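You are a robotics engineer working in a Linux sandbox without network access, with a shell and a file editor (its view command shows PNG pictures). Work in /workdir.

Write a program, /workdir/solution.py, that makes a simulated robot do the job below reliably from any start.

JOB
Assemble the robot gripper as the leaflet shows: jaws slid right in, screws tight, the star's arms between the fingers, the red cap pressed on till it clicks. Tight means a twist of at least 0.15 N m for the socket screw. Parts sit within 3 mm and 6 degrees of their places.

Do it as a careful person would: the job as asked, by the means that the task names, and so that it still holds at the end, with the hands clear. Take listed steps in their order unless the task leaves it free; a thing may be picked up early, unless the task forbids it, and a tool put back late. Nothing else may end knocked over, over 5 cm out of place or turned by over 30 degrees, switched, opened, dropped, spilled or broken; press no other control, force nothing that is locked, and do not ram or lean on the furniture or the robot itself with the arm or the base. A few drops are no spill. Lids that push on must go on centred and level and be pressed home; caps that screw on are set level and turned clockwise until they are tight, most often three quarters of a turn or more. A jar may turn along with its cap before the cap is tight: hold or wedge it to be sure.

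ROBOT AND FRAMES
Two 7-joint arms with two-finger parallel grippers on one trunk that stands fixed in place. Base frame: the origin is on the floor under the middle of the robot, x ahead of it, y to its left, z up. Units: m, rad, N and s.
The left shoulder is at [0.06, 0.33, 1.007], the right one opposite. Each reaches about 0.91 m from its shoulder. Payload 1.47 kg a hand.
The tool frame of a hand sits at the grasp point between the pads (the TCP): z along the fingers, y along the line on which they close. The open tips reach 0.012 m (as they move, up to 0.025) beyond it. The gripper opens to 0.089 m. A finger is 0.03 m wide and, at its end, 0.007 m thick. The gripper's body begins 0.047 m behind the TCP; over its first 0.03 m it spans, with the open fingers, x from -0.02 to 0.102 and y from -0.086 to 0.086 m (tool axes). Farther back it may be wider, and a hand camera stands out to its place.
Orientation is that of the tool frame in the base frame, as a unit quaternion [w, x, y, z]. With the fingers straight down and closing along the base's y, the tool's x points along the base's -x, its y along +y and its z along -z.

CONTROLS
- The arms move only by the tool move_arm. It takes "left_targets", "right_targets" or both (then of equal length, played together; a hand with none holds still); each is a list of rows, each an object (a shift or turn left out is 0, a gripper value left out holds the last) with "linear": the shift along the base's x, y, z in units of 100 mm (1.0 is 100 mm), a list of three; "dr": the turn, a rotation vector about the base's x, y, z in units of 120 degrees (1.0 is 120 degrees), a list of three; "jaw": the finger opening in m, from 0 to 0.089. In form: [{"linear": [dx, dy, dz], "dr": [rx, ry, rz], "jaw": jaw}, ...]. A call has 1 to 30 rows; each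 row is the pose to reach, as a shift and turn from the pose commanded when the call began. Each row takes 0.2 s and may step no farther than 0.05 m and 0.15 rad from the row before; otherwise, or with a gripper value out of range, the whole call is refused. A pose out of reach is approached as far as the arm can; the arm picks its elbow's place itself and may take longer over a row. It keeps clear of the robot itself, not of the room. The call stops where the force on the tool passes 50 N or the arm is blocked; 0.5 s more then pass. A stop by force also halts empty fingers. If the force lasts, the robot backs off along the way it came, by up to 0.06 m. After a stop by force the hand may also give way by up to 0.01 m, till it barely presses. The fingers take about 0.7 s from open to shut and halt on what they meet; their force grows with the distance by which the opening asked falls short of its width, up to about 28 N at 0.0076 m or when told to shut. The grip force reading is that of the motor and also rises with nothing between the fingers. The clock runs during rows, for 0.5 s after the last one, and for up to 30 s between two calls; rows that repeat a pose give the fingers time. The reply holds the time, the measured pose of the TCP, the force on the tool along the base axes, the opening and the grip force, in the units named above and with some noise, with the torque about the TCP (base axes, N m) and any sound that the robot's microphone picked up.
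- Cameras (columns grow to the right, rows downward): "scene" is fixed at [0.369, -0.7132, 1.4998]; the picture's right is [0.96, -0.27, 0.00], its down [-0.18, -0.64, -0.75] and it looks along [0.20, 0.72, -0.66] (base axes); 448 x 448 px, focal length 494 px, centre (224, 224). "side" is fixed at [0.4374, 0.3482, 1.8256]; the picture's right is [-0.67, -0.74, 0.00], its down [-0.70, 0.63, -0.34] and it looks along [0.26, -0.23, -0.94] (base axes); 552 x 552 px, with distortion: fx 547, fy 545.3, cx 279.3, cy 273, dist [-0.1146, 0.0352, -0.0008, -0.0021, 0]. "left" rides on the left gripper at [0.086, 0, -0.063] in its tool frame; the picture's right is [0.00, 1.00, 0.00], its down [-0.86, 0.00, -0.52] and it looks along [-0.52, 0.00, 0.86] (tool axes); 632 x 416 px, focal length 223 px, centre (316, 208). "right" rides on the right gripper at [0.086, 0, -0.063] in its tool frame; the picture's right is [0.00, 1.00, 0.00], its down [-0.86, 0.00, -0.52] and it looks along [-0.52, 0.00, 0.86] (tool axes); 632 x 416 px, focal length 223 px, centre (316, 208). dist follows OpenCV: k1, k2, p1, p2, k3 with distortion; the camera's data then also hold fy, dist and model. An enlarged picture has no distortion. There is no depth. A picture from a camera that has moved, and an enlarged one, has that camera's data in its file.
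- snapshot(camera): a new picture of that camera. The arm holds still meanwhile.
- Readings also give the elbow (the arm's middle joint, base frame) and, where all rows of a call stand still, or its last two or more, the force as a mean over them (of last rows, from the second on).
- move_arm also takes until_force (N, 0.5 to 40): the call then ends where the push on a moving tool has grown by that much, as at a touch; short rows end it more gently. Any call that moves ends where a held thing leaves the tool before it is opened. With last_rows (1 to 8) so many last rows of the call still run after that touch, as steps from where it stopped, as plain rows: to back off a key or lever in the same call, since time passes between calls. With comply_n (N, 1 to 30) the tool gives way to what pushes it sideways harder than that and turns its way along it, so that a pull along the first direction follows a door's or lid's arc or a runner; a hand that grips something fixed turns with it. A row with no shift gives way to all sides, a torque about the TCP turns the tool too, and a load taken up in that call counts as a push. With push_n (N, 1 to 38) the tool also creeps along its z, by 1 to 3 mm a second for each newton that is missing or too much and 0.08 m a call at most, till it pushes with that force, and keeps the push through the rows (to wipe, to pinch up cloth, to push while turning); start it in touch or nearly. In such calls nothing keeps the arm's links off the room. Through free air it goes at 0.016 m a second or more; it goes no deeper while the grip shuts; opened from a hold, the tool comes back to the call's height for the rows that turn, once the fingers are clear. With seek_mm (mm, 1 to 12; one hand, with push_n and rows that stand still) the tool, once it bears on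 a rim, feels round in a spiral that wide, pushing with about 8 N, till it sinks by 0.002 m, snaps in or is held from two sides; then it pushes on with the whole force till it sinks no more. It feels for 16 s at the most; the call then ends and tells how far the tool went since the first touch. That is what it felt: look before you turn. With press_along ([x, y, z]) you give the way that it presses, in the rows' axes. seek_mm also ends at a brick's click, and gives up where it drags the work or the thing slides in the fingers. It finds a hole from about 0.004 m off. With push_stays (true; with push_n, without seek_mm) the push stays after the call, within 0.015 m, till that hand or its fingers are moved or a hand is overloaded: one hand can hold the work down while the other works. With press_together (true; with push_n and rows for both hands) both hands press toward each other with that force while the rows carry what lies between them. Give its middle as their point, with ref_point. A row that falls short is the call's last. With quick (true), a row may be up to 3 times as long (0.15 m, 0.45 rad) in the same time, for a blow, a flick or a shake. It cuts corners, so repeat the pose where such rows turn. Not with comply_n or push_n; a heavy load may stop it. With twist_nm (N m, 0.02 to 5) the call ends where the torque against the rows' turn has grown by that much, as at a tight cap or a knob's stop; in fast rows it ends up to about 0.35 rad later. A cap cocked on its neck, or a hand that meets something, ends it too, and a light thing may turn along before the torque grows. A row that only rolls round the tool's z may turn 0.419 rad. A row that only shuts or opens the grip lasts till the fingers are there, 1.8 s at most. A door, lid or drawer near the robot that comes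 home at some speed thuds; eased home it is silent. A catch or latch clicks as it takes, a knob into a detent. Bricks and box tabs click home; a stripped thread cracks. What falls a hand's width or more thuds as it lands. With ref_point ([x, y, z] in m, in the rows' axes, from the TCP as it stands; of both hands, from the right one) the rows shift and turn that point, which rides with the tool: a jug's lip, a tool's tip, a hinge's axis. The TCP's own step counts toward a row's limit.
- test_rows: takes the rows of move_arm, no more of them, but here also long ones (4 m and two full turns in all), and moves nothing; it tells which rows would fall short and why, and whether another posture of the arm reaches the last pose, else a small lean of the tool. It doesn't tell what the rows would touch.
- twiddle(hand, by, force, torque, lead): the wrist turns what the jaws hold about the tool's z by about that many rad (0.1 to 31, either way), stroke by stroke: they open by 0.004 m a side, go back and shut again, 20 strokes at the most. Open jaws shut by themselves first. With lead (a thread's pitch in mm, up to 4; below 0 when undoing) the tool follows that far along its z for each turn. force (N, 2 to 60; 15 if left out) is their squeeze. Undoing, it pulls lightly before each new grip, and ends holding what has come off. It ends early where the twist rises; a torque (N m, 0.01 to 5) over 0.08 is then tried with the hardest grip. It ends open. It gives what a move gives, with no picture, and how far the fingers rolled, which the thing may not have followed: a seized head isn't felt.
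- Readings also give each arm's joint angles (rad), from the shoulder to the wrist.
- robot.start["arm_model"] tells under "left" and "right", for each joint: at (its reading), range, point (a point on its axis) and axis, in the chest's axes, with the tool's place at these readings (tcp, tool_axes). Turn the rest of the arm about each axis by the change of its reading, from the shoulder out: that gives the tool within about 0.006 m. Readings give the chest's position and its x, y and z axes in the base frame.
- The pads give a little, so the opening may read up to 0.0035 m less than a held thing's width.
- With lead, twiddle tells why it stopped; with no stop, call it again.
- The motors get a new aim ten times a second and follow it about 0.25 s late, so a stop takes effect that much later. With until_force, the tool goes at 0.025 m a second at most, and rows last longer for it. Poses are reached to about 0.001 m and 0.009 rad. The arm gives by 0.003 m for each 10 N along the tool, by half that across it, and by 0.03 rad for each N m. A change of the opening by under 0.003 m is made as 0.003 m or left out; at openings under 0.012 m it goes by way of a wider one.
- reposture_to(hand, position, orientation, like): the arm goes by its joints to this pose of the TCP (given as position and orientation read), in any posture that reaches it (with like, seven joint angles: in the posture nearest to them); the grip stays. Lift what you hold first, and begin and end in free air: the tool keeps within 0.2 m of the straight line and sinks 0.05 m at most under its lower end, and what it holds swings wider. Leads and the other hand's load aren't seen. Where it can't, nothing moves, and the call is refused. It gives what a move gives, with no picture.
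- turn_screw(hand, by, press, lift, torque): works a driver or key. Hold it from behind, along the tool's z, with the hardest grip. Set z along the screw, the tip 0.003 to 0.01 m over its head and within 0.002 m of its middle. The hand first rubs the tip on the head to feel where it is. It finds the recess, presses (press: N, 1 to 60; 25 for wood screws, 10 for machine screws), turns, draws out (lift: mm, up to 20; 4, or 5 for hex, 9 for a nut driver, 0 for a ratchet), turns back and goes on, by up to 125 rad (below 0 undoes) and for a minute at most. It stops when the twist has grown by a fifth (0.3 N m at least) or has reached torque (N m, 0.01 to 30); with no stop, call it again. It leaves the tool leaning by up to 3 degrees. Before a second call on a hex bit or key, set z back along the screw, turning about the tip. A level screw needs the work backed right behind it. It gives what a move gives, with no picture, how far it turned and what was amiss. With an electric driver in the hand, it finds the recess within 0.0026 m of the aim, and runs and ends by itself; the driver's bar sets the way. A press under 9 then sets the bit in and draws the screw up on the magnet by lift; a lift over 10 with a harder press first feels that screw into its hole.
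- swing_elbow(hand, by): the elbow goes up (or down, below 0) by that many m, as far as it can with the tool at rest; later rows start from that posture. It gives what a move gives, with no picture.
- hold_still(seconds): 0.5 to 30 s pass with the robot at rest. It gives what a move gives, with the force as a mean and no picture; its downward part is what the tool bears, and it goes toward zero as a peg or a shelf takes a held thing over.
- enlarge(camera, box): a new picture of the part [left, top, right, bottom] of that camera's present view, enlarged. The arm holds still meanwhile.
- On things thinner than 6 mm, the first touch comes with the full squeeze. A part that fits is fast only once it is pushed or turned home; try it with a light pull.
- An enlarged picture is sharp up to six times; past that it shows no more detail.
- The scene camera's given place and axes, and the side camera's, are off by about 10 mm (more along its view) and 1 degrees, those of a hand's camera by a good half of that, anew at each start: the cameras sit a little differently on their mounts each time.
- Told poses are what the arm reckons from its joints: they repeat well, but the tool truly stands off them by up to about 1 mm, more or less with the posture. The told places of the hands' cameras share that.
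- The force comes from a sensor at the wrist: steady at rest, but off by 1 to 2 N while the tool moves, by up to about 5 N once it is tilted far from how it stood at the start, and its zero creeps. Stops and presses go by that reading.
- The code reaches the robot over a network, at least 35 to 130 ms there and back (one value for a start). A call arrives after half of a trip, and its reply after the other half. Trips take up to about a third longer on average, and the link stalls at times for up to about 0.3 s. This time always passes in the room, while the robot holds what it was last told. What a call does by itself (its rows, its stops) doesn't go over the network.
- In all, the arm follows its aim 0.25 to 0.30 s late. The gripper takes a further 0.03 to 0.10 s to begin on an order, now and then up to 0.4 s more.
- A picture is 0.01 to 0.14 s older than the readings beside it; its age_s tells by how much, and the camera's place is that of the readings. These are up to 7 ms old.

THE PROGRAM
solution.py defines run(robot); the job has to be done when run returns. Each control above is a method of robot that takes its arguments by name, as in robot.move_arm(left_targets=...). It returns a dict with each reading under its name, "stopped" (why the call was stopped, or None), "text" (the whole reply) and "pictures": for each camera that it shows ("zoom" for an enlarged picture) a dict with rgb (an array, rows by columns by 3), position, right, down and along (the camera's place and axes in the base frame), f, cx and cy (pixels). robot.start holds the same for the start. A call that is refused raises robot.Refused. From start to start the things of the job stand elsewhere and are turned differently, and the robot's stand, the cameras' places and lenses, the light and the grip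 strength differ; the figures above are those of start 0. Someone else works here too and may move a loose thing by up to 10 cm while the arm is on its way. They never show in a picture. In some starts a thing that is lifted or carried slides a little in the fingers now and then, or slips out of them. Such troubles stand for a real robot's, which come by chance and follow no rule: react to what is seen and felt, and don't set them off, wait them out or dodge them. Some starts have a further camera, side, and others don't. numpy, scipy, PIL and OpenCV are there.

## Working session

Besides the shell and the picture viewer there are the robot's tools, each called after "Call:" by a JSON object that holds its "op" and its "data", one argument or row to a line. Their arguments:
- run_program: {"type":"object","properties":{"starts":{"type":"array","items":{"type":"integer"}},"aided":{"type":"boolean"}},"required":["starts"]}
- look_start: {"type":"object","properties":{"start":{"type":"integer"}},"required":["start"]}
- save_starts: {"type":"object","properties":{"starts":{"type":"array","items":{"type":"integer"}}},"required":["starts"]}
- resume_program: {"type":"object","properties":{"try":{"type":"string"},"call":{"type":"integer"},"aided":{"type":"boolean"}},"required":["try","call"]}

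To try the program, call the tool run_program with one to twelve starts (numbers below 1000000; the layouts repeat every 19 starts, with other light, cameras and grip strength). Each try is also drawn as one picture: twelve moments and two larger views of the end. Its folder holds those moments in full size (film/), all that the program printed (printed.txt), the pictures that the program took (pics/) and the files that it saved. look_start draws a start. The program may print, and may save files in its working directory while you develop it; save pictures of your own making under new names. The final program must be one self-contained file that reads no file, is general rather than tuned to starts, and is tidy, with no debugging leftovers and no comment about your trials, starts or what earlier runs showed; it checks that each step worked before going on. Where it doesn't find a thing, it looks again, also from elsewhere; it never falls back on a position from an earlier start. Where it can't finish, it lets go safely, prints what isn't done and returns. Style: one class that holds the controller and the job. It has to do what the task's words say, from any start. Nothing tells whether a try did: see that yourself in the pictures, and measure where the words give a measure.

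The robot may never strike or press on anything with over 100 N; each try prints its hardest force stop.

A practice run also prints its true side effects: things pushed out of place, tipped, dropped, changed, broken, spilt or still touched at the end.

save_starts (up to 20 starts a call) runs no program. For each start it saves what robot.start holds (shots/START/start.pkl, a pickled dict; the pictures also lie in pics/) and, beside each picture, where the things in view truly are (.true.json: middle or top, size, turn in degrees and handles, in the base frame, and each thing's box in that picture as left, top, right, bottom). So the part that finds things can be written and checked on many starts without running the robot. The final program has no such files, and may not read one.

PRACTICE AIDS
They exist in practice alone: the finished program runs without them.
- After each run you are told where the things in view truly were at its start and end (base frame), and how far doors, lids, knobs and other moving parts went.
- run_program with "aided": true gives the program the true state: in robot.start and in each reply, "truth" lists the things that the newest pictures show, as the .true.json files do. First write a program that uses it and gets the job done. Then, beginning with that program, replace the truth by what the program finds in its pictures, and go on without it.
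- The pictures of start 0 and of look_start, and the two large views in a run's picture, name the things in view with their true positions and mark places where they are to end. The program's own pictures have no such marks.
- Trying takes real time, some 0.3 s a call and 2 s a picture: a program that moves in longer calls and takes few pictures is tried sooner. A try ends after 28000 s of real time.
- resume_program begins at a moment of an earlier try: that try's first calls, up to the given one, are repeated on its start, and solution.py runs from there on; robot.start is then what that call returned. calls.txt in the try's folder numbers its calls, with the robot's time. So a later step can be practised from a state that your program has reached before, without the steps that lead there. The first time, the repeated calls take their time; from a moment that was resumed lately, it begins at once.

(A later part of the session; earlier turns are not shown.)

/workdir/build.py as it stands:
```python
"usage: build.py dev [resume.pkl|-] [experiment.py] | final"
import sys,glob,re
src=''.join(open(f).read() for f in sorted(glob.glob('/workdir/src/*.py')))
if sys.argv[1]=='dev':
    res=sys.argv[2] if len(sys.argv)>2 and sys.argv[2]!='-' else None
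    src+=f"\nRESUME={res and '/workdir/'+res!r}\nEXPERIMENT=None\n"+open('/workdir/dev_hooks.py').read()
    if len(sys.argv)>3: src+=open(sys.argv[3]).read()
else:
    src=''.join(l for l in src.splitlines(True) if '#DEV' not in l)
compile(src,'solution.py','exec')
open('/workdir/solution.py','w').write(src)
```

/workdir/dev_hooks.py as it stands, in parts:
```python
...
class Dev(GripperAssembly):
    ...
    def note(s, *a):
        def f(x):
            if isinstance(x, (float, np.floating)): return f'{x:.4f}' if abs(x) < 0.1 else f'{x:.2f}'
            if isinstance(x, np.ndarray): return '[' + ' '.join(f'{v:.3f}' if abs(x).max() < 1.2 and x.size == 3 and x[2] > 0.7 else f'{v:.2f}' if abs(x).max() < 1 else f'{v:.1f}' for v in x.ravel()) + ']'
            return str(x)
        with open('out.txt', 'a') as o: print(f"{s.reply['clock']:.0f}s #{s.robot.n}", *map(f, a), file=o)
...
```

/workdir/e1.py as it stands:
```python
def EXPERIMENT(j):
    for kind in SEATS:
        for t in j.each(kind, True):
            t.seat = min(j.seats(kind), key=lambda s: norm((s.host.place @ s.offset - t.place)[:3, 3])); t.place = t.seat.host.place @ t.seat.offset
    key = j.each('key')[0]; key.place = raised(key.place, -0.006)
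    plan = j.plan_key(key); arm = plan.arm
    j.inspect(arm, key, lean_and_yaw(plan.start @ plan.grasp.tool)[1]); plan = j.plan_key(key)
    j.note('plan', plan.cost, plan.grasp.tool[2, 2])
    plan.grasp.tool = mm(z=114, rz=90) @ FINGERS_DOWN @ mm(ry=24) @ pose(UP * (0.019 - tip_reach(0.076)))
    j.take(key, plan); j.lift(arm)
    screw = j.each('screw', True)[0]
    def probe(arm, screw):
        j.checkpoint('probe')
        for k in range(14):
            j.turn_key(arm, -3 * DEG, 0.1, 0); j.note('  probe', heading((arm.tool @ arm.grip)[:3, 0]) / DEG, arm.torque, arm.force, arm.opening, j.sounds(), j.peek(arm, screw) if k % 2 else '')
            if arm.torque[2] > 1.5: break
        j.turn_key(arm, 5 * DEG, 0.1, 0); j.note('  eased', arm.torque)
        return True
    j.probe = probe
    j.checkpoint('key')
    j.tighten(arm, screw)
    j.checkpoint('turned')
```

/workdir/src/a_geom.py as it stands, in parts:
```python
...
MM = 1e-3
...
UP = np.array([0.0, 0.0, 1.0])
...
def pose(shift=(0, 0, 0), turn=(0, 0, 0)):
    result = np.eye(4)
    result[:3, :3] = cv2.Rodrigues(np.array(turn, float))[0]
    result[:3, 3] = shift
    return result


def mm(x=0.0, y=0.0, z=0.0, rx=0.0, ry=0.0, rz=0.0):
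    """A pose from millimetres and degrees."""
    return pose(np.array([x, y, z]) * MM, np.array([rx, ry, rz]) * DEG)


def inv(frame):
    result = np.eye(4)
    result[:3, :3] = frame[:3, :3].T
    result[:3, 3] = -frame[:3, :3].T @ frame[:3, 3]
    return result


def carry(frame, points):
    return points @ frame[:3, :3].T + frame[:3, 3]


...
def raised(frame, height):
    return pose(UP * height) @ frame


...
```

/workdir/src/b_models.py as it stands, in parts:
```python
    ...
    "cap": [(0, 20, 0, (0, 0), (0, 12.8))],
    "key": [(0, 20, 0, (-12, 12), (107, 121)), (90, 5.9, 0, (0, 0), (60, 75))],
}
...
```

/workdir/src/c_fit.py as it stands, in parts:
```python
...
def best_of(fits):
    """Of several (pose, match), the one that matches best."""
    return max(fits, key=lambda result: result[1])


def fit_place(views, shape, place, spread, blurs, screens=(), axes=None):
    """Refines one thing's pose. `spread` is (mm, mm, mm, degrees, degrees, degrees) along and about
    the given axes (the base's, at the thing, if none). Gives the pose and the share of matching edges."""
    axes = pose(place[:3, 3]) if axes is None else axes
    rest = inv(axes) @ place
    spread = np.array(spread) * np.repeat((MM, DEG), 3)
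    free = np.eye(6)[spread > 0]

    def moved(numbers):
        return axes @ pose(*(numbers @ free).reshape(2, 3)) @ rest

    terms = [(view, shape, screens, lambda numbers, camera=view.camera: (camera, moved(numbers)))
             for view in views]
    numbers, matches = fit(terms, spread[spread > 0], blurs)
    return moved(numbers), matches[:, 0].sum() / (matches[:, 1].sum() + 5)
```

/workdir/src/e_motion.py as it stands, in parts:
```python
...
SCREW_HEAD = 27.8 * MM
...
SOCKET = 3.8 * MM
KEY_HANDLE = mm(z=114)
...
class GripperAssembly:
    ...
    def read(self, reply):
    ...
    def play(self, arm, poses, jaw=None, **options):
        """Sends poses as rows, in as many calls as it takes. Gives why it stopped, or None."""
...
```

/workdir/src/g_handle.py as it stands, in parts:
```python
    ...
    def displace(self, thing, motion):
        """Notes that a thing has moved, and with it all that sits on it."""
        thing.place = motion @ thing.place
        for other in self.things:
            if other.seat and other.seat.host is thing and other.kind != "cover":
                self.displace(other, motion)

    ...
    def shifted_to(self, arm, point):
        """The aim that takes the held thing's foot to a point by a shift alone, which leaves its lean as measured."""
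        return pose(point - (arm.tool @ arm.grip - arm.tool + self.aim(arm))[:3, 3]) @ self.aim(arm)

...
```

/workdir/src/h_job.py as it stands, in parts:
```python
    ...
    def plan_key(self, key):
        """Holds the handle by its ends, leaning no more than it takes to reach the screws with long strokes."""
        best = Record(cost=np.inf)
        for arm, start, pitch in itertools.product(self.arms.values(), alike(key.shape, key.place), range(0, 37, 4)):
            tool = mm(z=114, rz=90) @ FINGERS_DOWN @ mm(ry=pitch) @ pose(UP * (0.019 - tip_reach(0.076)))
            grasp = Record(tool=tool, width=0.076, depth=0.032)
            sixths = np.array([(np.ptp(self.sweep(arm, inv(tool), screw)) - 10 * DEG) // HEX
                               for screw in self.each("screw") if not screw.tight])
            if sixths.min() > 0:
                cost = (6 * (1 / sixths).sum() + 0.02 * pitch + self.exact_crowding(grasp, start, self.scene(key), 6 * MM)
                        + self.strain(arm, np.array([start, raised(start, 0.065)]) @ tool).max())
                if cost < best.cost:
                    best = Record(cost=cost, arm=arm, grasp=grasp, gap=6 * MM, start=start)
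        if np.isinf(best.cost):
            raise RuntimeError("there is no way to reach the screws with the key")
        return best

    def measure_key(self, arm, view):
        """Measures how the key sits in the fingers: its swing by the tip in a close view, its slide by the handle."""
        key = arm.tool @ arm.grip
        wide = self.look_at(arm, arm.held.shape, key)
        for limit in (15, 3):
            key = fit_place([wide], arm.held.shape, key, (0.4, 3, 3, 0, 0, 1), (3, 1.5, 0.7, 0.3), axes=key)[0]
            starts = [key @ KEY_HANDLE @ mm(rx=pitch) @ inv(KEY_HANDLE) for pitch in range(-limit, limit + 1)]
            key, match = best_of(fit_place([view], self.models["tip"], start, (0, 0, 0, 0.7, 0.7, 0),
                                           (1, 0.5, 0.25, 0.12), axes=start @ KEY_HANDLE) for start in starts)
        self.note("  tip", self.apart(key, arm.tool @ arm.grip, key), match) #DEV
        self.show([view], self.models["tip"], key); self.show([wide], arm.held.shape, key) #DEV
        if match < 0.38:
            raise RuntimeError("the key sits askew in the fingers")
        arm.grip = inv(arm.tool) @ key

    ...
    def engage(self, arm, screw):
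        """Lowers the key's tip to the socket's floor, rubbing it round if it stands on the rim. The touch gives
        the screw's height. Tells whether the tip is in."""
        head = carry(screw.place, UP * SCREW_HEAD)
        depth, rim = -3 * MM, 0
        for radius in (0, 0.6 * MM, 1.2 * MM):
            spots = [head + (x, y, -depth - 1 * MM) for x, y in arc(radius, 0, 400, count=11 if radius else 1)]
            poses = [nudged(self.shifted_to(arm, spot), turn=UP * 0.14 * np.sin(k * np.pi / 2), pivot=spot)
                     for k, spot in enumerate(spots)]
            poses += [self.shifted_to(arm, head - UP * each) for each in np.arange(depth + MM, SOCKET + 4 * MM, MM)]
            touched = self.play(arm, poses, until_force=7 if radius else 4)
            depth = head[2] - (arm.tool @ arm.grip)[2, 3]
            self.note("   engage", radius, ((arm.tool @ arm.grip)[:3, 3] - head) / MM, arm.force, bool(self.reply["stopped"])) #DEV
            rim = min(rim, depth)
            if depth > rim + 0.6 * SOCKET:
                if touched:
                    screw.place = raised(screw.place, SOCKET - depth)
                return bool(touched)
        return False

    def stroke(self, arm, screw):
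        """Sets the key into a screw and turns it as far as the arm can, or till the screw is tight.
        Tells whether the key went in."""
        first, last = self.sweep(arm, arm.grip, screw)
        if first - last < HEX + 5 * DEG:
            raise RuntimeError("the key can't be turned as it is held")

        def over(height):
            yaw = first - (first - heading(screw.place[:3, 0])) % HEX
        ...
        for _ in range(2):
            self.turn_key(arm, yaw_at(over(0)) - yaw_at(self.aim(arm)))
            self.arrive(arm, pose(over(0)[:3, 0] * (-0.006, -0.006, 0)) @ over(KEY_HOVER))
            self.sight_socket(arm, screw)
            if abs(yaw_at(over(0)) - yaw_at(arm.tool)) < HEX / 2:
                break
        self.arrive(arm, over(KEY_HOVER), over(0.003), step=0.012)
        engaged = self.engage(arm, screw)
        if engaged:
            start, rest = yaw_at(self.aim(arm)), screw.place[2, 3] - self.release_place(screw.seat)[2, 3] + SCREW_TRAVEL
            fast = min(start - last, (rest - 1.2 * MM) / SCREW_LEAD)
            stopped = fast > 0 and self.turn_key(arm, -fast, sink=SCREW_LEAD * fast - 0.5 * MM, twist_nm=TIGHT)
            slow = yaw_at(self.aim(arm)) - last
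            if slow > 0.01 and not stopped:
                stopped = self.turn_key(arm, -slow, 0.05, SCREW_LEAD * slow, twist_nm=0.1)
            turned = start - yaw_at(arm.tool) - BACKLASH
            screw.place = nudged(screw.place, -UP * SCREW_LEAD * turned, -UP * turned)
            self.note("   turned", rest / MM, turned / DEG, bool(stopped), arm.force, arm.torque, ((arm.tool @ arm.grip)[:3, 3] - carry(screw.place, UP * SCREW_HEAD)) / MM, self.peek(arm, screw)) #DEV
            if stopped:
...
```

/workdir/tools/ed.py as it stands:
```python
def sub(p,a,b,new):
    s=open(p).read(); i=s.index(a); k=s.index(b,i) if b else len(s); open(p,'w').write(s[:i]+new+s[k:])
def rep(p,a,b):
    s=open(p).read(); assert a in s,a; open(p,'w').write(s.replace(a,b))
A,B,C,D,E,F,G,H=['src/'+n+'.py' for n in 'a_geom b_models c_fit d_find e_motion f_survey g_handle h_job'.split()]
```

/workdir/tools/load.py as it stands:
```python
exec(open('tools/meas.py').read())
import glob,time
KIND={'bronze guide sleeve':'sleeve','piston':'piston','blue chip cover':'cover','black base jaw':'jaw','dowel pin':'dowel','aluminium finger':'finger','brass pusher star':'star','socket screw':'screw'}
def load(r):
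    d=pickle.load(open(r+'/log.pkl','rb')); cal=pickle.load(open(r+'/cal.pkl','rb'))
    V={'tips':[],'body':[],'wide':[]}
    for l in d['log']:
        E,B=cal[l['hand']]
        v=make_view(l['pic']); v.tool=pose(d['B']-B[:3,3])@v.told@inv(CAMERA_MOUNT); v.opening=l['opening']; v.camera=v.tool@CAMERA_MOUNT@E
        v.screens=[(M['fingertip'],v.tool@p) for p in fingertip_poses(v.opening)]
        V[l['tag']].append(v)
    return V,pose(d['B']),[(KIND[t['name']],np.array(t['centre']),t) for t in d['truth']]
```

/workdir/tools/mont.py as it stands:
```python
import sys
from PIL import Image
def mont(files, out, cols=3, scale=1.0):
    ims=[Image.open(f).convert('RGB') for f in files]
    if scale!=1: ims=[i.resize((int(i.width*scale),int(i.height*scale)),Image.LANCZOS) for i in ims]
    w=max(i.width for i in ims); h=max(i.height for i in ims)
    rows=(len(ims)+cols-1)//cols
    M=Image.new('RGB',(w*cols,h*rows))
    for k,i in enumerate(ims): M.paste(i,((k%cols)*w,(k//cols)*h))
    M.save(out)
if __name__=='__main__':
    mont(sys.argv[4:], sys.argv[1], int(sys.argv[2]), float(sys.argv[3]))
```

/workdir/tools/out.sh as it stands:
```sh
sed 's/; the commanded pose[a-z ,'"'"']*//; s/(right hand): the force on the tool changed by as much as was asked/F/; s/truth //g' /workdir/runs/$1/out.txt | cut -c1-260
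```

Call:
{"op": "resume_program", "data": {
  "try": "010_start13",
  "call": 331,
  "aided": true
}}

```text
start 13: the program ran to its end; ended at 798 s after 105 calls; force stops 0; side effects: gripper key is still touched; picture: runs/018_start13/film.png
truly, at the start (base frame, m): bronze guide sleeve middle [0.485, -0.026, 0.752], turned -166.0 degrees; piston middle [0.64, 0.213, 0.796], turned -175.0 degrees; blue chip cover middle [0.697, -0.29, 0.748], turned -131.0 degrees; black base jaw middle [0.561, -0.039, 0.755], turned -2.0 degrees; dowel pin middle [0.522, -0.462, 0.751], turned -138.0 degrees; aluminium finger middle [0.492, 0.039, 0.771], turned -16.0 degrees; black base jaw middle [0.398, 0.008, 0.755], turned 99.0 degrees; dowel pin middle [0.524, -0.38, 0.751], turned 117.0 degrees; aluminium finger middle [0.644, 0.116, 0.771], turned 153.0 degrees; black base jaw middle [0.457, 0.166, 0.755], turned -156.0 degrees; dowel pin middle [0.344, -0.442, 0.751], turned 99.0 degrees; aluminium finger middle [0.539, 0.178, 0.771], turned -33.0 degrees; brass pusher star middle [0.53, -0.522, 0.747], turned -77.0 degrees; socket screw middle [0.465, -0.355, 0.758], turned -90.0 degrees; socket screw middle [0.465, -0.395, 0.758], turned -90.0 degrees; socket screw middle [0.465, -0.435, 0.758], turned -90.0 degrees
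truly, at the end (base frame, m): piston middle [0.56, -0.15, 0.835], turned -154.0 degrees; blue chip cover middle [0.56, -0.15, 0.832], turned -138.0 degrees; black base jaw middle [0.599, -0.15, 0.821], turned 0.0 degrees; aluminium finger middle [0.604, -0.149, 0.868], turned 0.0 degrees; black base jaw middle [0.541, -0.116, 0.821], turned 120.0 degrees; dowel pin middle [0.534, -0.104, 0.836], turned 146.0 degrees; aluminium finger middle [0.438, -0.036, 0.752], turned -18.0 degrees; black base jaw middle [0.54, -0.184, 0.821], turned -121.0 degrees; aluminium finger middle [0.538, -0.188, 0.868], turned -122.0 degrees; brass pusher star middle [0.53, -0.522, 0.747], turned -77.0 degrees; socket screw middle [0.543, -0.179, 0.845], turned -12.0 degrees; socket screw middle [0.594, -0.15, 0.85], turned -82.0 degrees; socket screw middle [0.465, -0.435, 0.758], turned -90.0 degrees; red retaining cap middle [0.539, -0.426, 0.748], turned -72.0 degrees; tee handle hex key middle [0.546, -0.182, 0.958], turned 48.0 degrees; leaflet middle [0.891, -0.177, 0.873], turned -89.0 degrees
FAILED
```

```bash
cd /workdir && sh tools/out.sh 018_start13 | grep -v "  out " | cut -c1-200 | tail -n +6
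```

```text
620s #345   bearings [-0.54 -0.50 0.39] 0.76 [-0.2 1.2 -2.3]
625s #349   tip [-0.2 -0.4 1.6 0.2 0.0 0.2] 0.78
625s #349   socket [-0.7 -0.4 -0.0 0.0 0.0 27.6] 0.82 0.68
632s #351    engage 0 [0.0 0.2 -3.1] [0.40 0.00 0.70] True
639s #354    turned 6.86 219.02 False [-0.70 -0.50 0.20] [0.11 0.13 -0.01] [-0.1 -0.3 -3.4] [0.543, -0.179, 0.849] yaw 108.0 tilt 0 [0.836, 0.863][0.541, -0.184, 0.821] yaw -122.0 tilt 0 [0.806, 0.837
651s #362   tip [0.4 -3.2 -2.9 -2.0 -0.2 0.0] 0.84
651s #362   socket [0.2 0.1 -0.1 0.0 0.0 58.8] 0.83 0.70
658s #364    engage 0 [0.6 0.0 -3.8] [0.20 -0.20 0.40] True
665s #367    turned 6.10 238.96 False [0.5 -1.7 -0.4] [-0.09 0.00 0.00] [-0.3 -0.3 -3.4] [0.543, -0.179, 0.849] yaw -132.0 tilt 0 [0.835, 0.862][0.54, -0.184, 0.822] yaw -121.0 tilt 0 [0.806, 0.837]
677s #375   tip [-0.00 0.63 -0.23 0.11 -0.00 0.00] 0.84
677s #375   socket [-0.6 0.5 -0.0 0.0 0.0 1.6] 0.83 0.66
684s #377    engage 0 [0.4 0.1 -3.3] [0.10 -0.30 0.70] True
691s #380    turned 5.74 241.32 False [1.6 -1.4 0.3] [-0.03 -0.12 -0.01] [-0.2 -0.5 -3.5] [0.543, -0.179, 0.848] yaw -12.0 tilt 1 [0.834, 0.862][0.54, -0.183, 0.822] yaw -121.0 tilt 1 [0.806, 0.837]
704s #388   tip [0.05 0.65 -0.22 0.13 -0.03 0.03] 0.84
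704s #388   socket [0.1 -0.1 -0.0 0.0 0.0 1.3] 0.82 0.63
710s #390    engage 0 [0.4 0.2 -4.2] [0.00 -0.30 0.60] True
718s #393    turned 4.55 241.41 False [0.90 -0.80 -0.50] [0.00 -0.08 0.00] [0.1 -1.0 -3.5] [0.543, -0.179, 0.847] yaw 108.0 tilt 0 [0.833, 0.861][0.54, -0.184, 0.822] yaw -121.0 tilt 0 [0.806, 0.837]
730s #401   tip [0.1 -4.5 -2.6 -2.6 -0.1 -0.0] 0.79
730s #401   socket [-0.16 -0.17 -0.06 0.00 0.00 0.68] 0.82 0.63
736s #403    engage 0 [0.6 0.1 -3.6] [0.30 -0.40 0.20] True
743s #406    turned 3.91 240.66 False [0.2 -1.2 -0.2] [0.04 0.01 0.00] [0.3 -0.9 -3.8] [0.543, -0.179, 0.846] yaw -132.0 tilt 0 [0.832, 0.86][0.541, -0.184, 0.821] yaw -121.0 tilt 0 [0.806, 0.837]
756s #414   tip [0.01 0.53 -0.09 0.13 0.00 0.02] 0.85
756s #414   socket [0.1 0.2 -0.1 0.0 0.0 56.9] 0.82 0.53
762s #416    engage 0 [-0.00 -0.20 -0.49] [0.30 -0.40 -0.50] True
766s #417    engage 0.0006 [0.4 -0.4 -3.9] [-1.5 -0.4 5.7] False
771s #423   tip [-0.01 0.04 -0.11 -0.17 0.03 -0.01] 0.85
771s #423   socket [0.0 -0.2 -0.0 0.0 0.0 4.3] 0.82 0.54
778s #425    engage 0 [0.5 0.3 -4.1] [0.30 -0.40 0.60] True
786s #428    turned 2.73 241.25 False [0.1 -1.0 -0.2] [0.04 0.02 -0.01] [0.4 -0.6 -3.6] [0.543, -0.179, 0.845] yaw -12.0 tilt 0 [0.831, 0.859][0.54, -0.184, 0.821] yaw -121.0 tilt 0 [0.806, 0.837]
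798s #436   tip [0.2 30.5 -39.2 -2.8 -0.4 1.3] 0.25
798s #436 Traceback (most recent call last):
  File "solution.py", line 1875, in run
    try: (EXPERIMENT or Dev.work)(j)
         ~~~~~~~~~~~~~~~~~~~~~~~~^^^
  File "solution.py", line 1897, in EXPERIMENT
    j.tighten(arm, screw)
    ~~~~~~~~~^^^^^^^^^^^^
  File "solution.py", line 1766, in tighten
    misses = 0 if self.stroke(arm, screw) else misses + 1
                  ~~~~~~~~~~~^^^^^^^^^^^^
  File "solution.py", line 1736, in stroke
    self.sight_socket(arm, screw)
    ~~~~~~~~~~~~~~~~~^^^^^^^^^^^^
  File "solution.py", line 1681, in sight_socket
    self.measure_key(arm, view)
    ~~~~~~~~~~~~~~~~^^^^^^^^^^^
  File "solution.py", line 1674, in measure_key
    raise RuntimeError("the key sits askew in the fingers")
RuntimeError: the key sits askew in the fingers
```

```bash
cd /workdir && python3 tools/mont.py v/m.png 2 0.8 runs/018_start13/o0423*.jpg runs/018_start13/o0436*.jpg
```

```text
(no output)
```

View /workdir/v/m.png

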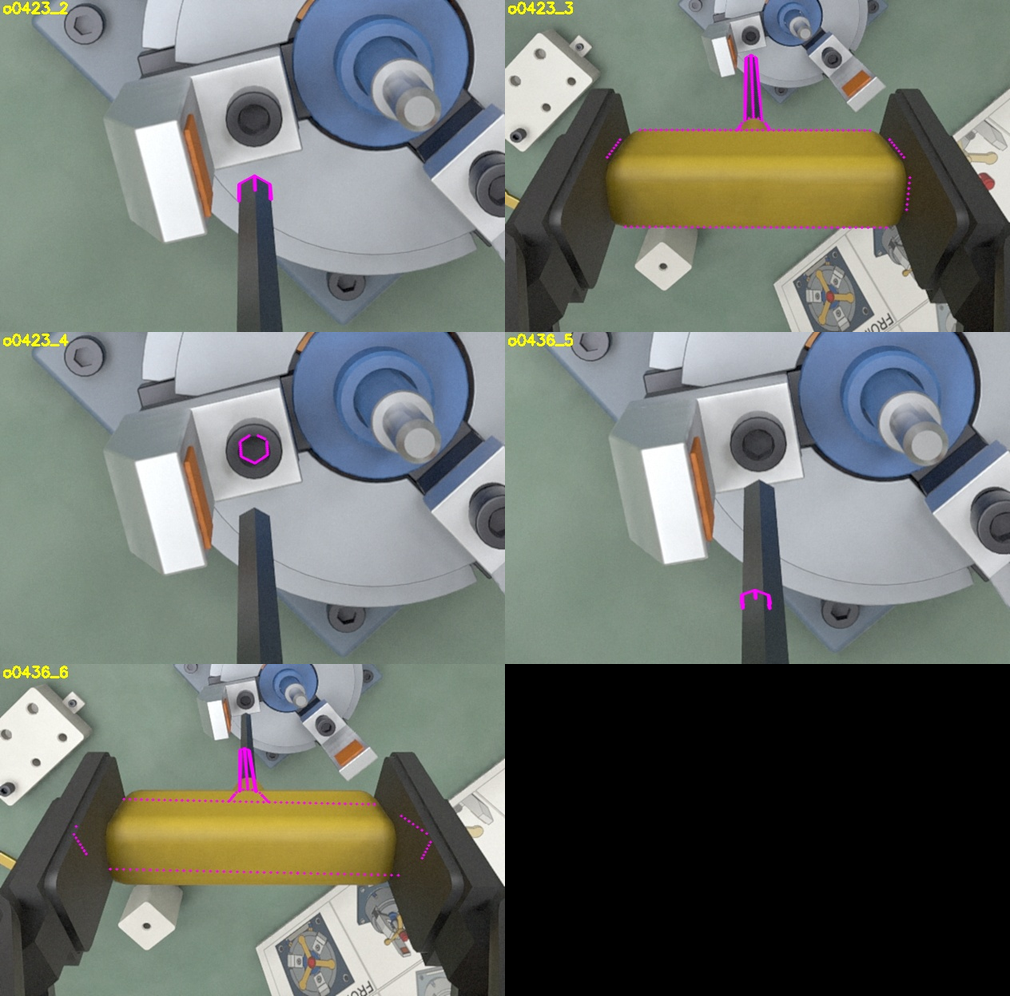

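```bash
cd /workdir && cat > /tmp/p.py <<'E'
exec(open('tools/ed.py').read())
sub(H,'        for limit in (15, 3):','        self.note("  tip"','''        for slides, swings in ((range(-4, 15, 2), range(-15, 16)), ([0], range(-2, 3))):
            key = best_of(fit_place([wide], arm.held.shape, raised(key, -slide * MM), (0.4, 2, 2, 0, 0, 1),
                                    (1, 0.5, 0.25), axes=key) for slide in slides)[0]
            starts = [key @ KEY_HANDLE @ mm(rx=angle) @ inv(KEY_HANDLE) for angle in swings]
            key, match = best_of(fit_place([view], self.models["tip"], start, (0, 0, 0, 0.7, 0.7, 0),
                                           (1, 0.5, 0.25, 0.12), axes=start @ KEY_HANDLE) for start in starts)
''')
sub(H,'            poses += [self.shifted_to(arm, head - UP * each)','    def stroke(','''            poses += [self.shifted_to(arm, head - UP * each) for each in np.arange(depth + MM, SOCKET + 7 * MM, MM)]
            self.play(arm, poses, until_force=7 if radius else 4)
            depth = head[2] - (arm.tool @ arm.grip)[2, 3]
            self.note("   engage", radius, ((arm.tool @ arm.grip)[:3, 3] - head) / MM, arm.force, bool(self.reply["stopped"])) #DEV
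            rim = min(rim, depth)
            if depth > rim + 0.6 * SOCKET:
                return depth < 1.6 * SOCKET
        return False

''')
rep(H,'''        if engaged:
''','''        if engaged:
            screw.place[2, 3] += ((arm.tool @ arm.grip - screw.place)[2, 3] + SOCKET - SCREW_HEAD) / 2
''')
rep(H,'''rim. The touch gives
        the screw's height. Tells whether the tip is in.''','''rim.
        Tells whether it is in.''')
rep(H,'tool = mm(z=114, rz=90)','tool = mm(z=108, rz=90)')
rep(H,'width=0.076, depth=0.032','width=0.076, depth=0.038')
rep('e1.py','mm(z=114, rz=90)','mm(z=108, rz=90)')
rep(B,'"key": [(0, 20, 0, (-12, 12), (107, 121)),','"key": [(90, 76, 0, (-5, 5), (109, 119)),')
E
python3 /tmp/p.py && python3 build.py dev runs/010_start13/state_331.pkl e1.py
```

```text
(no output)
```

Call:
{"op": "resume_program", "data": {
  "try": "010_start13",
  "call": 331,
  "aided": true
}}

```text
start 13: the program ran to its end; ended at 824 s after 112 calls; force stops 0; side effects: gripper key is still touched; picture: runs/019_start13/film.png
truly, at the start (base frame, m): bronze guide sleeve middle [0.485, -0.026, 0.752], turned -166.0 degrees; piston middle [0.64, 0.213, 0.796], turned -175.0 degrees; blue chip cover middle [0.697, -0.29, 0.748], turned -131.0 degrees; black base jaw middle [0.561, -0.039, 0.755], turned -2.0 degrees; dowel pin middle [0.522, -0.462, 0.751], turned -138.0 degrees; aluminium finger middle [0.492, 0.039, 0.771], turned -16.0 degrees; black base jaw middle [0.398, 0.008, 0.755], turned 99.0 degrees; dowel pin middle [0.524, -0.38, 0.751], turned 117.0 degrees; aluminium finger middle [0.644, 0.116, 0.771], turned 153.0 degrees; black base jaw middle [0.457, 0.166, 0.755], turned -156.0 degrees; dowel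 pin middle [0.344, -0.442, 0.751], turned 99.0 degrees; aluminium finger middle [0.539, 0.178, 0.771], turned -33.0 degrees; brass pusher star middle [0.53, -0.522, 0.747], turned -77.0 degrees; socket screw middle [0.465, -0.355, 0.758], turned -90.0 degrees; socket screw middle [0.465, -0.395, 0.758], turned -90.0 degrees; socket screw middle [0.465, -0.435, 0.758], turned -90.0 degrees
truly, at the end (base frame, m): bronze guide sleeve middle [0.56, -0.15, 0.792], turned 169.0 degrees; piston middle [0.56, -0.15, 0.835], turned -154.0 degrees; blue chip cover middle [0.56, -0.15, 0.832], turned -138.0 degrees; black base jaw middle [0.599, -0.15, 0.821], turned 0.0 degrees; aluminium finger middle [0.604, -0.149, 0.868], turned 0.0 degrees; black base jaw middle [0.541, -0.116, 0.821], turned 120.0 degrees; dowel pin middle [0.534, -0.103, 0.836], turned 146.0 degrees; aluminium finger middle [0.438, -0.036, 0.752], turned -18.0 degrees; black base jaw middle [0.541, -0.183, 0.821], turned -121.0 degrees; aluminium finger middle [0.538, -0.187, 0.868], turned -122.0 degrees; brass pusher star middle [0.53, -0.522, 0.747], turned -77.0 degrees; socket screw middle [0.543, -0.179, 0.844], turned 109.0 degrees; socket screw middle [0.594, -0.15, 0.85], turned -82.0 degrees; socket screw middle [0.465, -0.435, 0.758], turned -90.0 degrees; red retaining cap middle [0.539, -0.426, 0.748], turned -72.0 degrees; tee handle hex key middle [0.548, -0.183, 0.957], turned 49.0 degrees
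FAILED
```

```bash
cd /workdir && sh tools/out.sh 019_start13 | grep -v -E "  out | socket" | cut -c1-190 | tail -n +6
```

```text
621s #345   bearings [-0.53 -0.54 0.37] 0.75 [-0.2 1.2 -2.3]
625s #349   tip [-0.1 -0.5 1.4 0.2 0.0 -0.2] 0.80
632s #351    engage 0 [0.0 -0.1 -3.0] [0.30 -0.20 0.60] True
639s #354    turned 6.61 219.06 False [-0.30 -0.70 -0.40] [0.04 0.10 -0.01] [-0.4 -0.5 -3.5] [0.543, -0.18, 0.849] yaw 108.0 tilt 0 [0.836, 0.863][0.54, -0.184, 0.821] yaw -122.0 tilt 0 [0.8
652s #362   tip [-0.00 0.65 -0.24 0.12 0.03 0.04] 0.83
658s #364    engage 0 [0.2 -0.1 -3.9] [0.10 -0.10 0.70] True
666s #367    turned 5.81 241.29 False [0.6 -1.2 -0.4] [-0.03 -0.07 0.01] [-0.5 -0.2 -3.5] [0.543, -0.179, 0.849] yaw -132.0 tilt 0 [0.835, 0.862][0.54, -0.184, 0.822] yaw -121.0 tilt 0 [0.80
679s #375   tip [-0.00 0.68 -0.21 0.16 -0.01 -0.02] 0.83
686s #377    engage 0 [0.1 0.1 -3.7] [0.500 -0.300 0.800] True
694s #380    turned 5.05 242.18 False [0.6 -1.2 -0.2] [0.01 -0.07 0.00] [0.1 -0.2 -3.7] [0.543, -0.179, 0.848] yaw -12.0 tilt 0 [0.834, 0.861][0.54, -0.183, 0.822] yaw -121.0 tilt 0 [0.806, 
706s #388   tip [-0.01 0.61 -0.21 0.12 0.00 -0.03] 0.83
712s #390    engage 0 [0.13 0.24 -0.53] [0.30 -0.50 -0.60] True
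717s #391    engage 0.0006 [-0.2 -0.2 -3.5] [0.30 -0.60 0.50] True
724s #394    turned 4.34 240.96 False [1.9 -1.7 -0.8] [0.04 -0.18 -0.01] [0.2 -0.3 -3.3] [0.543, -0.179, 0.847] yaw 108.0 tilt 0 [0.833, 0.861][0.54, -0.183, 0.822] yaw -120.0 tilt 0 [0.806,
736s #402   tip [0.2 -2.6 -6.4 -1.6 -0.2 -0.0] 0.76
743s #404    engage 0 [0.2 -0.1 -3.6] [0.20 -0.20 0.40] True
750s #407    turned 3.62 240.10 False [0.7 -2.4 0.5] [-0.12 -0.04 0.00] [0.2 -0.3 -3.5] [0.543, -0.179, 0.846] yaw -132.0 tilt 0 [0.832, 0.86][0.541, -0.183, 0.822] yaw -121.0 tilt 0 [0.806,
763s #415   tip [-0.18 0.67 -0.18 0.13 0.11 -0.03] 0.83
769s #417    engage 0 [0.17 0.11 -0.39] [-0.20 -0.70 0.40] True
773s #418    engage 0.0006 [0.2 0.2 -3.7] [0.200 -0.700 0.800] True
781s #421    turned 2.84 242.50 False [-0.3 -2.3 0.4] [-0.10 0.06 -0.01] [0.2 -0.5 -3.8] [0.543, -0.179, 0.845] yaw -12.0 tilt 0 [0.831, 0.859][0.541, -0.183, 0.822] yaw -121.0 tilt 0 [0.806
793s #429   tip [-0.00 0.37 0.60 -0.11 -0.09 0.01] 0.82
799s #431    engage 0 [0.622 0.110 0.950] [0.00 -0.60 0.40] True
804s #432    engage 0.0006 [-0.2 0.5 -2.9] [0.00 -0.80 0.50] True
811s #435    turned 2.47 240.60 False [-0.1 -2.6 0.7] [-0.05 0.03 -0.02] [-0.2 -0.5 -3.1] [0.543, -0.179, 0.844] yaw 108.0 tilt 0 [0.831, 0.858][0.541, -0.183, 0.822] yaw -121.0 tilt 0 [0.80
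823s #443   tip [-6.4 -52.8 16.5 -3.0 -4.6 -0.7] 0.0947
823s #443 Traceback (most recent call last):
  File "solution.py", line 1875, in run
    try: (EXPERIMENT or Dev.work)(j)
         ~~~~~~~~~~~~~~~~~~~~~~~~^^^
  File "solution.py", line 1897, in EXPERIMENT
    j.tighten(arm, screw)
    ~~~~~~~~~^^^^^^^^^^^^
  File "solution.py", line 1766, in tighten
    misses = 0 if self.stroke(arm, screw) else misses + 1
                  ~~~~~~~~~~~^^^^^^^^^^^^
  File "solution.py", line 1735, in stroke
    self.sight_socket(arm, screw)
    ~~~~~~~~~~~~~~~~~^^^^^^^^^^^^
  File "solution.py", line 1682, in sight_socket
    self.measure_key(arm, view)
    ~~~~~~~~~~~~~~~~^^^^^^^^^^^
  File "solution.py", line 1675, in measure_key
    raise RuntimeError("the key sits askew in the fingers")
RuntimeError: the key sits askew in the fingers
```

```bash
cd /workdir && python3 tools/mont.py v/m.png 2 0.8 $(ls runs/019_start13/o0429*.jpg | head -2) runs/019_start13/o0443*.jpg
```

```text
(no output)
```

View /workdir/v/m.png

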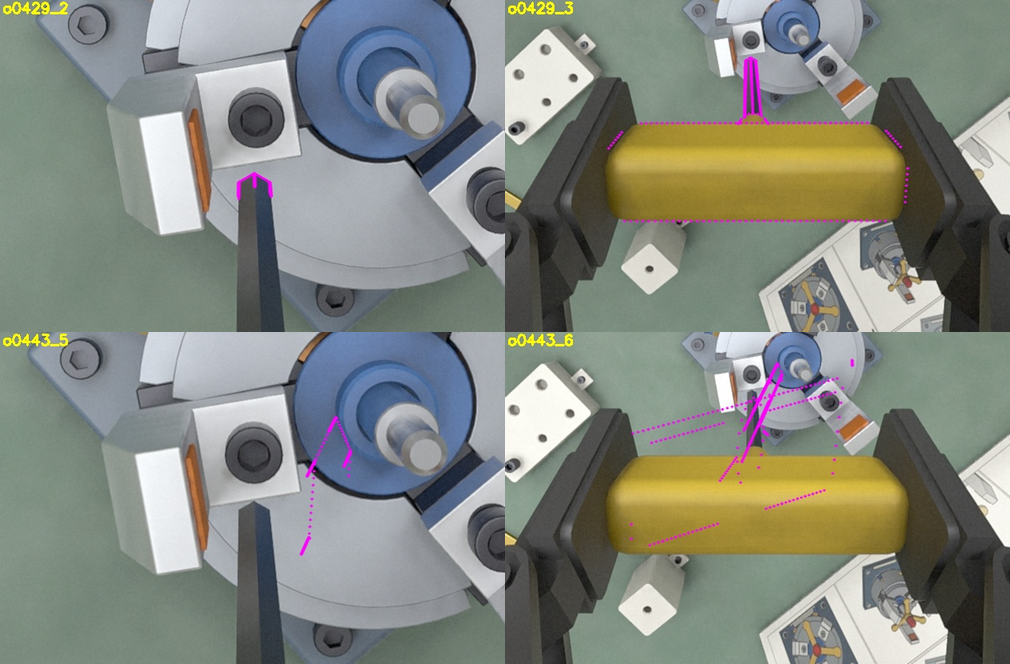

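```bash
cd /workdir && cat > /tmp/p.py <<'E'
exec(open('tools/ed.py').read())
rep(A,'def carry(','''def rigid(frame):
    """The pose with its rounding errors taken out."""
    return pose(frame[:3, 3], Rotation.from_matrix(frame[:3, :3]).as_rotvec())


def carry(''')
rep(C,'    return moved(numbers), matches','    return rigid(moved(numbers)), matches')
rep(G,'thing.place = motion @ thing.place','thing.place = rigid(motion @ thing.place)')
E
python3 /tmp/p.py && python3 build.py dev runs/010_start13/state_331.pkl e1.py
```

```text
(no output)
```

Call:
{"op": "resume_program", "data": {
  "try": "010_start13",
  "call": 331,
  "aided": true
}}

```text
start 13: the program ran to its end; ended at 859 s after 147 calls; force stops 0; side effects: gripper key is still touched; picture: runs/020_start13/film.png
truly, at the start (base frame, m): bronze guide sleeve middle [0.485, -0.026, 0.752], turned -166.0 degrees; piston middle [0.64, 0.213, 0.796], turned -175.0 degrees; blue chip cover middle [0.697, -0.29, 0.748], turned -131.0 degrees; black base jaw middle [0.561, -0.039, 0.755], turned -2.0 degrees; dowel pin middle [0.522, -0.462, 0.751], turned -138.0 degrees; aluminium finger middle [0.492, 0.039, 0.771], turned -16.0 degrees; black base jaw middle [0.398, 0.008, 0.755], turned 99.0 degrees; dowel pin middle [0.524, -0.38, 0.751], turned 117.0 degrees; aluminium finger middle [0.644, 0.116, 0.771], turned 153.0 degrees; black base jaw middle [0.457, 0.166, 0.755], turned -156.0 degrees; dowel pin middle [0.344, -0.442, 0.751], turned 99.0 degrees; aluminium finger middle [0.539, 0.178, 0.771], turned -33.0 degrees; brass pusher star middle [0.53, -0.522, 0.747], turned -77.0 degrees; socket screw middle [0.465, -0.355, 0.758], turned -90.0 degrees; socket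 screw middle [0.465, -0.395, 0.758], turned -90.0 degrees; socket screw middle [0.465, -0.435, 0.758], turned -90.0 degrees
truly, at the end (base frame, m): bronze guide sleeve middle [0.56, -0.15, 0.792], turned 169.0 degrees; piston middle [0.56, -0.15, 0.835], turned -154.0 degrees; blue chip cover middle [0.56, -0.15, 0.832], turned -138.0 degrees; black base jaw middle [0.599, -0.15, 0.821], turned 0.0 degrees; aluminium finger middle [0.604, -0.149, 0.868], turned 0.0 degrees; black base jaw middle [0.541, -0.116, 0.821], turned 120.0 degrees; dowel pin middle [0.534, -0.104, 0.836], turned 146.0 degrees; aluminium finger middle [0.438, -0.036, 0.752], turned -18.0 degrees; black base jaw middle [0.54, -0.184, 0.821], turned -121.0 degrees; aluminium finger middle [0.538, -0.189, 0.868], turned -123.0 degrees; brass pusher star middle [0.53, -0.522, 0.747], turned -77.0 degrees; socket screw middle [0.543, -0.179, 0.844], turned 10.0 degrees; socket screw middle [0.594, -0.15, 0.85], turned -82.0 degrees; socket screw middle [0.465, -0.435, 0.758], turned -90.0 degrees; red retaining cap middle [0.539, -0.426, 0.748], turned -72.0 degrees; tee handle hex key middle [0.542, -0.18, 0.959], turned -47.0 degrees
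```

```bash
cd /workdir && sh tools/out.sh 020_start13 | grep -v -E "  out | socket" | cut -c1-190 | tail -n 26
```

```text
783s #424    engage 0 [0.2 0.1 -3.6] [0.00 -0.40 0.70] True
790s #427    turned 2.99 240.84 False [0.9 -1.5 0.1] [-0.04 -0.01 -0.02] [-0.2 -0.6 -3.6] [0.543, -0.18, 0.845] yaw -12.0 tilt 0 [0.831, 0.859][0.54, -0.184, 0.822] yaw -121.0 tilt 0 [0.806,
802s #435   tip [0.01 0.68 -0.28 0.13 -0.01 -0.02] 0.83
809s #437    engage 0 [0.2 0.1 -3.9] [0.10 -0.60 0.70] True
816s #440    turned 2.11 239.47 False [0.1 -1.1 -0.1] [0.01 -0.02 0.02] [0.2 -0.4 -3.8] [0.543, -0.179, 0.844] yaw 108.0 tilt 0 [0.831, 0.858][0.54, -0.184, 0.821] yaw -121.0 tilt 0 [0.806, 
828s #448   tip [0.00 0.65 -0.17 0.15 -0.01 0.00] 0.83
834s #450    engage 0 [0.42 -0.38 0.04] [-0.10 -0.50 -0.10] True
839s #451    engage 0.0006 [0.7 0.4 -3.4] [0.20 -0.70 0.20] True
842s #453    turned 1.49 61.27 True [-1.3 0.2 1.1] [0.03 0.14 0.02] [0.5 0.3 -3.6] [0.543, -0.179, 0.844] yaw 49.0 tilt 0 [0.83, 0.858][0.54, -0.184, 0.822] yaw -120.0 tilt 0 [0.806, 0.837]
842s #453 CHECK probe 03:40:27
842s #454   probe 159.52 [-0.01 -0.02 0.19] [0.30 0.30 0.20] 0.0762  
843s #456   probe 156.62 [-0.13 0.08 0.47] [1.0 0.7 0.0] 0.0762  [0.543, -0.18, 0.844] yaw 45.0 tilt 0 [0.831, 0.858][0.541, -0.184, 0.822] yaw -122.0 tilt 0 [0.806, 0.837]
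844s #457   probe 153.75 [-0.01 0.15 0.47] [-0.700 0.400 0.800] 0.0762  
845s #459   probe 150.63 [0.12 -0.21 0.53] [0.4 0.8 -1.3] 0.0762  [0.543, -0.18, 0.844] yaw 39.0 tilt 0 [0.831, 0.858][0.541, -0.184, 0.822] yaw -122.0 tilt 0 [0.806, 0.837]
846s #460   probe 147.26 [-0.09 0.17 0.55] [-2.0 -0.6 0.7] 0.0762  
847s #462   probe 144.20 [-0.04 -0.03 0.65] [-0.10 -0.30 0.20] 0.0762  [0.543, -0.18, 0.844] yaw 33.0 tilt 0 [0.831, 0.858][0.54, -0.184, 0.822] yaw -122.0 tilt 0 [0.806, 0.837]
848s #463   probe 141.42 [0.02 0.19 0.64] [-1.100 -0.300 0.800] 0.0762  
849s #465   probe 138.34 [-0.030 -0.150 0.730] [1.2 -0.3 -0.4] 0.0762  [0.543, -0.179, 0.844] yaw 27.0 tilt 0 [0.831, 0.858][0.54, -0.184, 0.822] yaw -122.0 tilt 0 [0.806, 0.837]
850s #466   probe 135.30 [-0.040 -0.080 0.790] [1.1 0.4 -0.1] 0.0762  
851s #468   probe 132.43 [-0.050 0.270 0.800] [0.10 -0.80 0.30] 0.0762  [0.543, -0.179, 0.844] yaw 21.0 tilt 0 [0.831, 0.858][0.54, -0.184, 0.822] yaw -122.0 tilt 0 [0.806, 0.837]
852s #469   probe 129.28 [-0.240 0.050 0.910] [0.8 -1.3 0.5] 0.0762  
852s #471   probe 126.17 [-0.100 0.080 0.950] [0.6 -1.1 0.0] 0.0762  [0.543, -0.179, 0.844] yaw 15.0 tilt 0 [0.831, 0.858][0.54, -0.184, 0.822] yaw -122.0 tilt 0 [0.806, 0.837]
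853s #472   probe 123.41 [-0.050 -0.040 0.890] [-0.8 -1.1 0.4] 0.0762  
854s #474   probe 120.22 [-0.210 -0.260 0.950] [1.5 -1.1 -1.0] 0.0762  [0.543, -0.179, 0.844] yaw 10.0 tilt 0 [0.831, 0.858][0.54, -0.184, 0.822] yaw -122.0 tilt 0 [0.806, 0.837]
856s #475   eased [0.04 0.03 0.01]
859s #478 CHECK turned 03:40:59
```

```bash
cd /workdir && grep -h "mount" runs/*/out.txt runs/*/printed.txt 2>/dev/null | sed 's/.*mount//' | sort -u | cut -c1-110 | head -20; python3 - <<'E'
import pickle,glob,numpy as np
np.set_printoptions(precision=1,suppress=True,linewidth=200)
print(np.array([c[h][0][:3,3]*1000 for f in sorted(glob.glob('/workdir/runs/*/cal.pkl')) for c in [pickle.load(open(f,'rb'))] for h in ('left','right')]).T)
E
cat t6.py; nproc
```

```text
 asked; the commanded pose is now the measured one [0.50 0.50 -0.90] [0.00 -0.14 0.05] [7.6 5.0 -1.1] truth [0
 asked; the commanded pose is now the measured one [0.70 -0.10 -0.50] [0.06 0.11 -0.04] [-2.9 11.5 -6.9] truth
 left [-1.1 -0.7 -14.8] [0.560 -0.149 0.737] [0.49 0.60 0.60 0.62 0.65 0.69]
 right [-2.3 5.1 7.4] [0.561 -0.151 0.741] [0.71 0.72 0.62 0.65 0.69 0.61]
[[ 2.6  3.8 -5.2  3.8 -1.6  4.5  8.4 -2.3  1.9 -2.3 -3.3 -5.9  0.6 -0.6  2.3  5.1]
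 [ 2.2  2.7  0.3  3.3  3.  -1.   3.   4.   0.6 -0.  -1.4 -6.7  1.8  0.8 -0.4  4.4]
 [-3.   0.8  3.6 -1.1 -3.4  1.9  2.2 -1.  -6.   3.3 -0.4 -8.6  3.6  9.   3.6 -1.4]]
exec(open('tools/load.py').read())
if 0:
  for k,m in M.items(): print(k,len(m.skin),[(np.round(-r.place[2,:3],2).tolist(),r.yaws) for r in m.rests])
for r in sys.argv[1:] or sorted(glob.glob('runs/008_*')):
    V,B,T=load(r); t=time.time()
    S=survey_of(V['wide'],B[:3,3]-(0.36,0.7,0),(0.75,1.4,0.135),[(M['body'],B)]); print(r,len(S.cells),round(time.time()-t,1),[(p[:3,3]-B[:3,3],round(heading(p[:3,0])/DEG),m.high[1]) for m,p in S.stands])
    known=[(M['body'],B)]+S.stands
    for kind,n in (('rack',1),('holder',1),('key',1),('star',1),('piston',1),('finger',3),('jaw',3),('sleeve',1),('cover',1),('cap',1),('screw',3),('dowel',3)):
        t=time.time(); F=find_things(S,M[kind],n,known); o=''
        for s,p in F:
            known.append((M[kind],p)); explain(S,M[kind],p); c=carry(p,(M[kind].low+M[kind].high)/2)
            tr=[(norm(C-c),tt) for k,C,tt in T if k==kind]
            if tr:
                e,tt=min(tr,key=lambda x:x[0]); o+=f' [{s:.2f} e={e/MM:.1f} tilt={np.arccos(min(p[2,2],1))/DEG:.0f}'+(f" dyaw={wrap(heading(p[:3,0])-tt['yaw']*DEG)/DEG:.0f}]" if kind in('jaw','finger') else ']')
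            else: o+=f' [{s:.2f} {np.round((p[:3,3]-B[:3,3])/MM)} {heading(p[:3,0])/DEG:.0f} {p[2,2]:.1f}]'
        print(' ',kind,o.replace(' tilt=0','').replace(' dyaw=0','').replace(' dyaw=-0',''),S.debug or '',round(time.time()-t),end=';')
    print('\n  strangers',[(np.round(carry(p,m.middle)-B[:3,3],3),np.round(m.high-m.low,3)) for m,p in strangers(S)])
2
```

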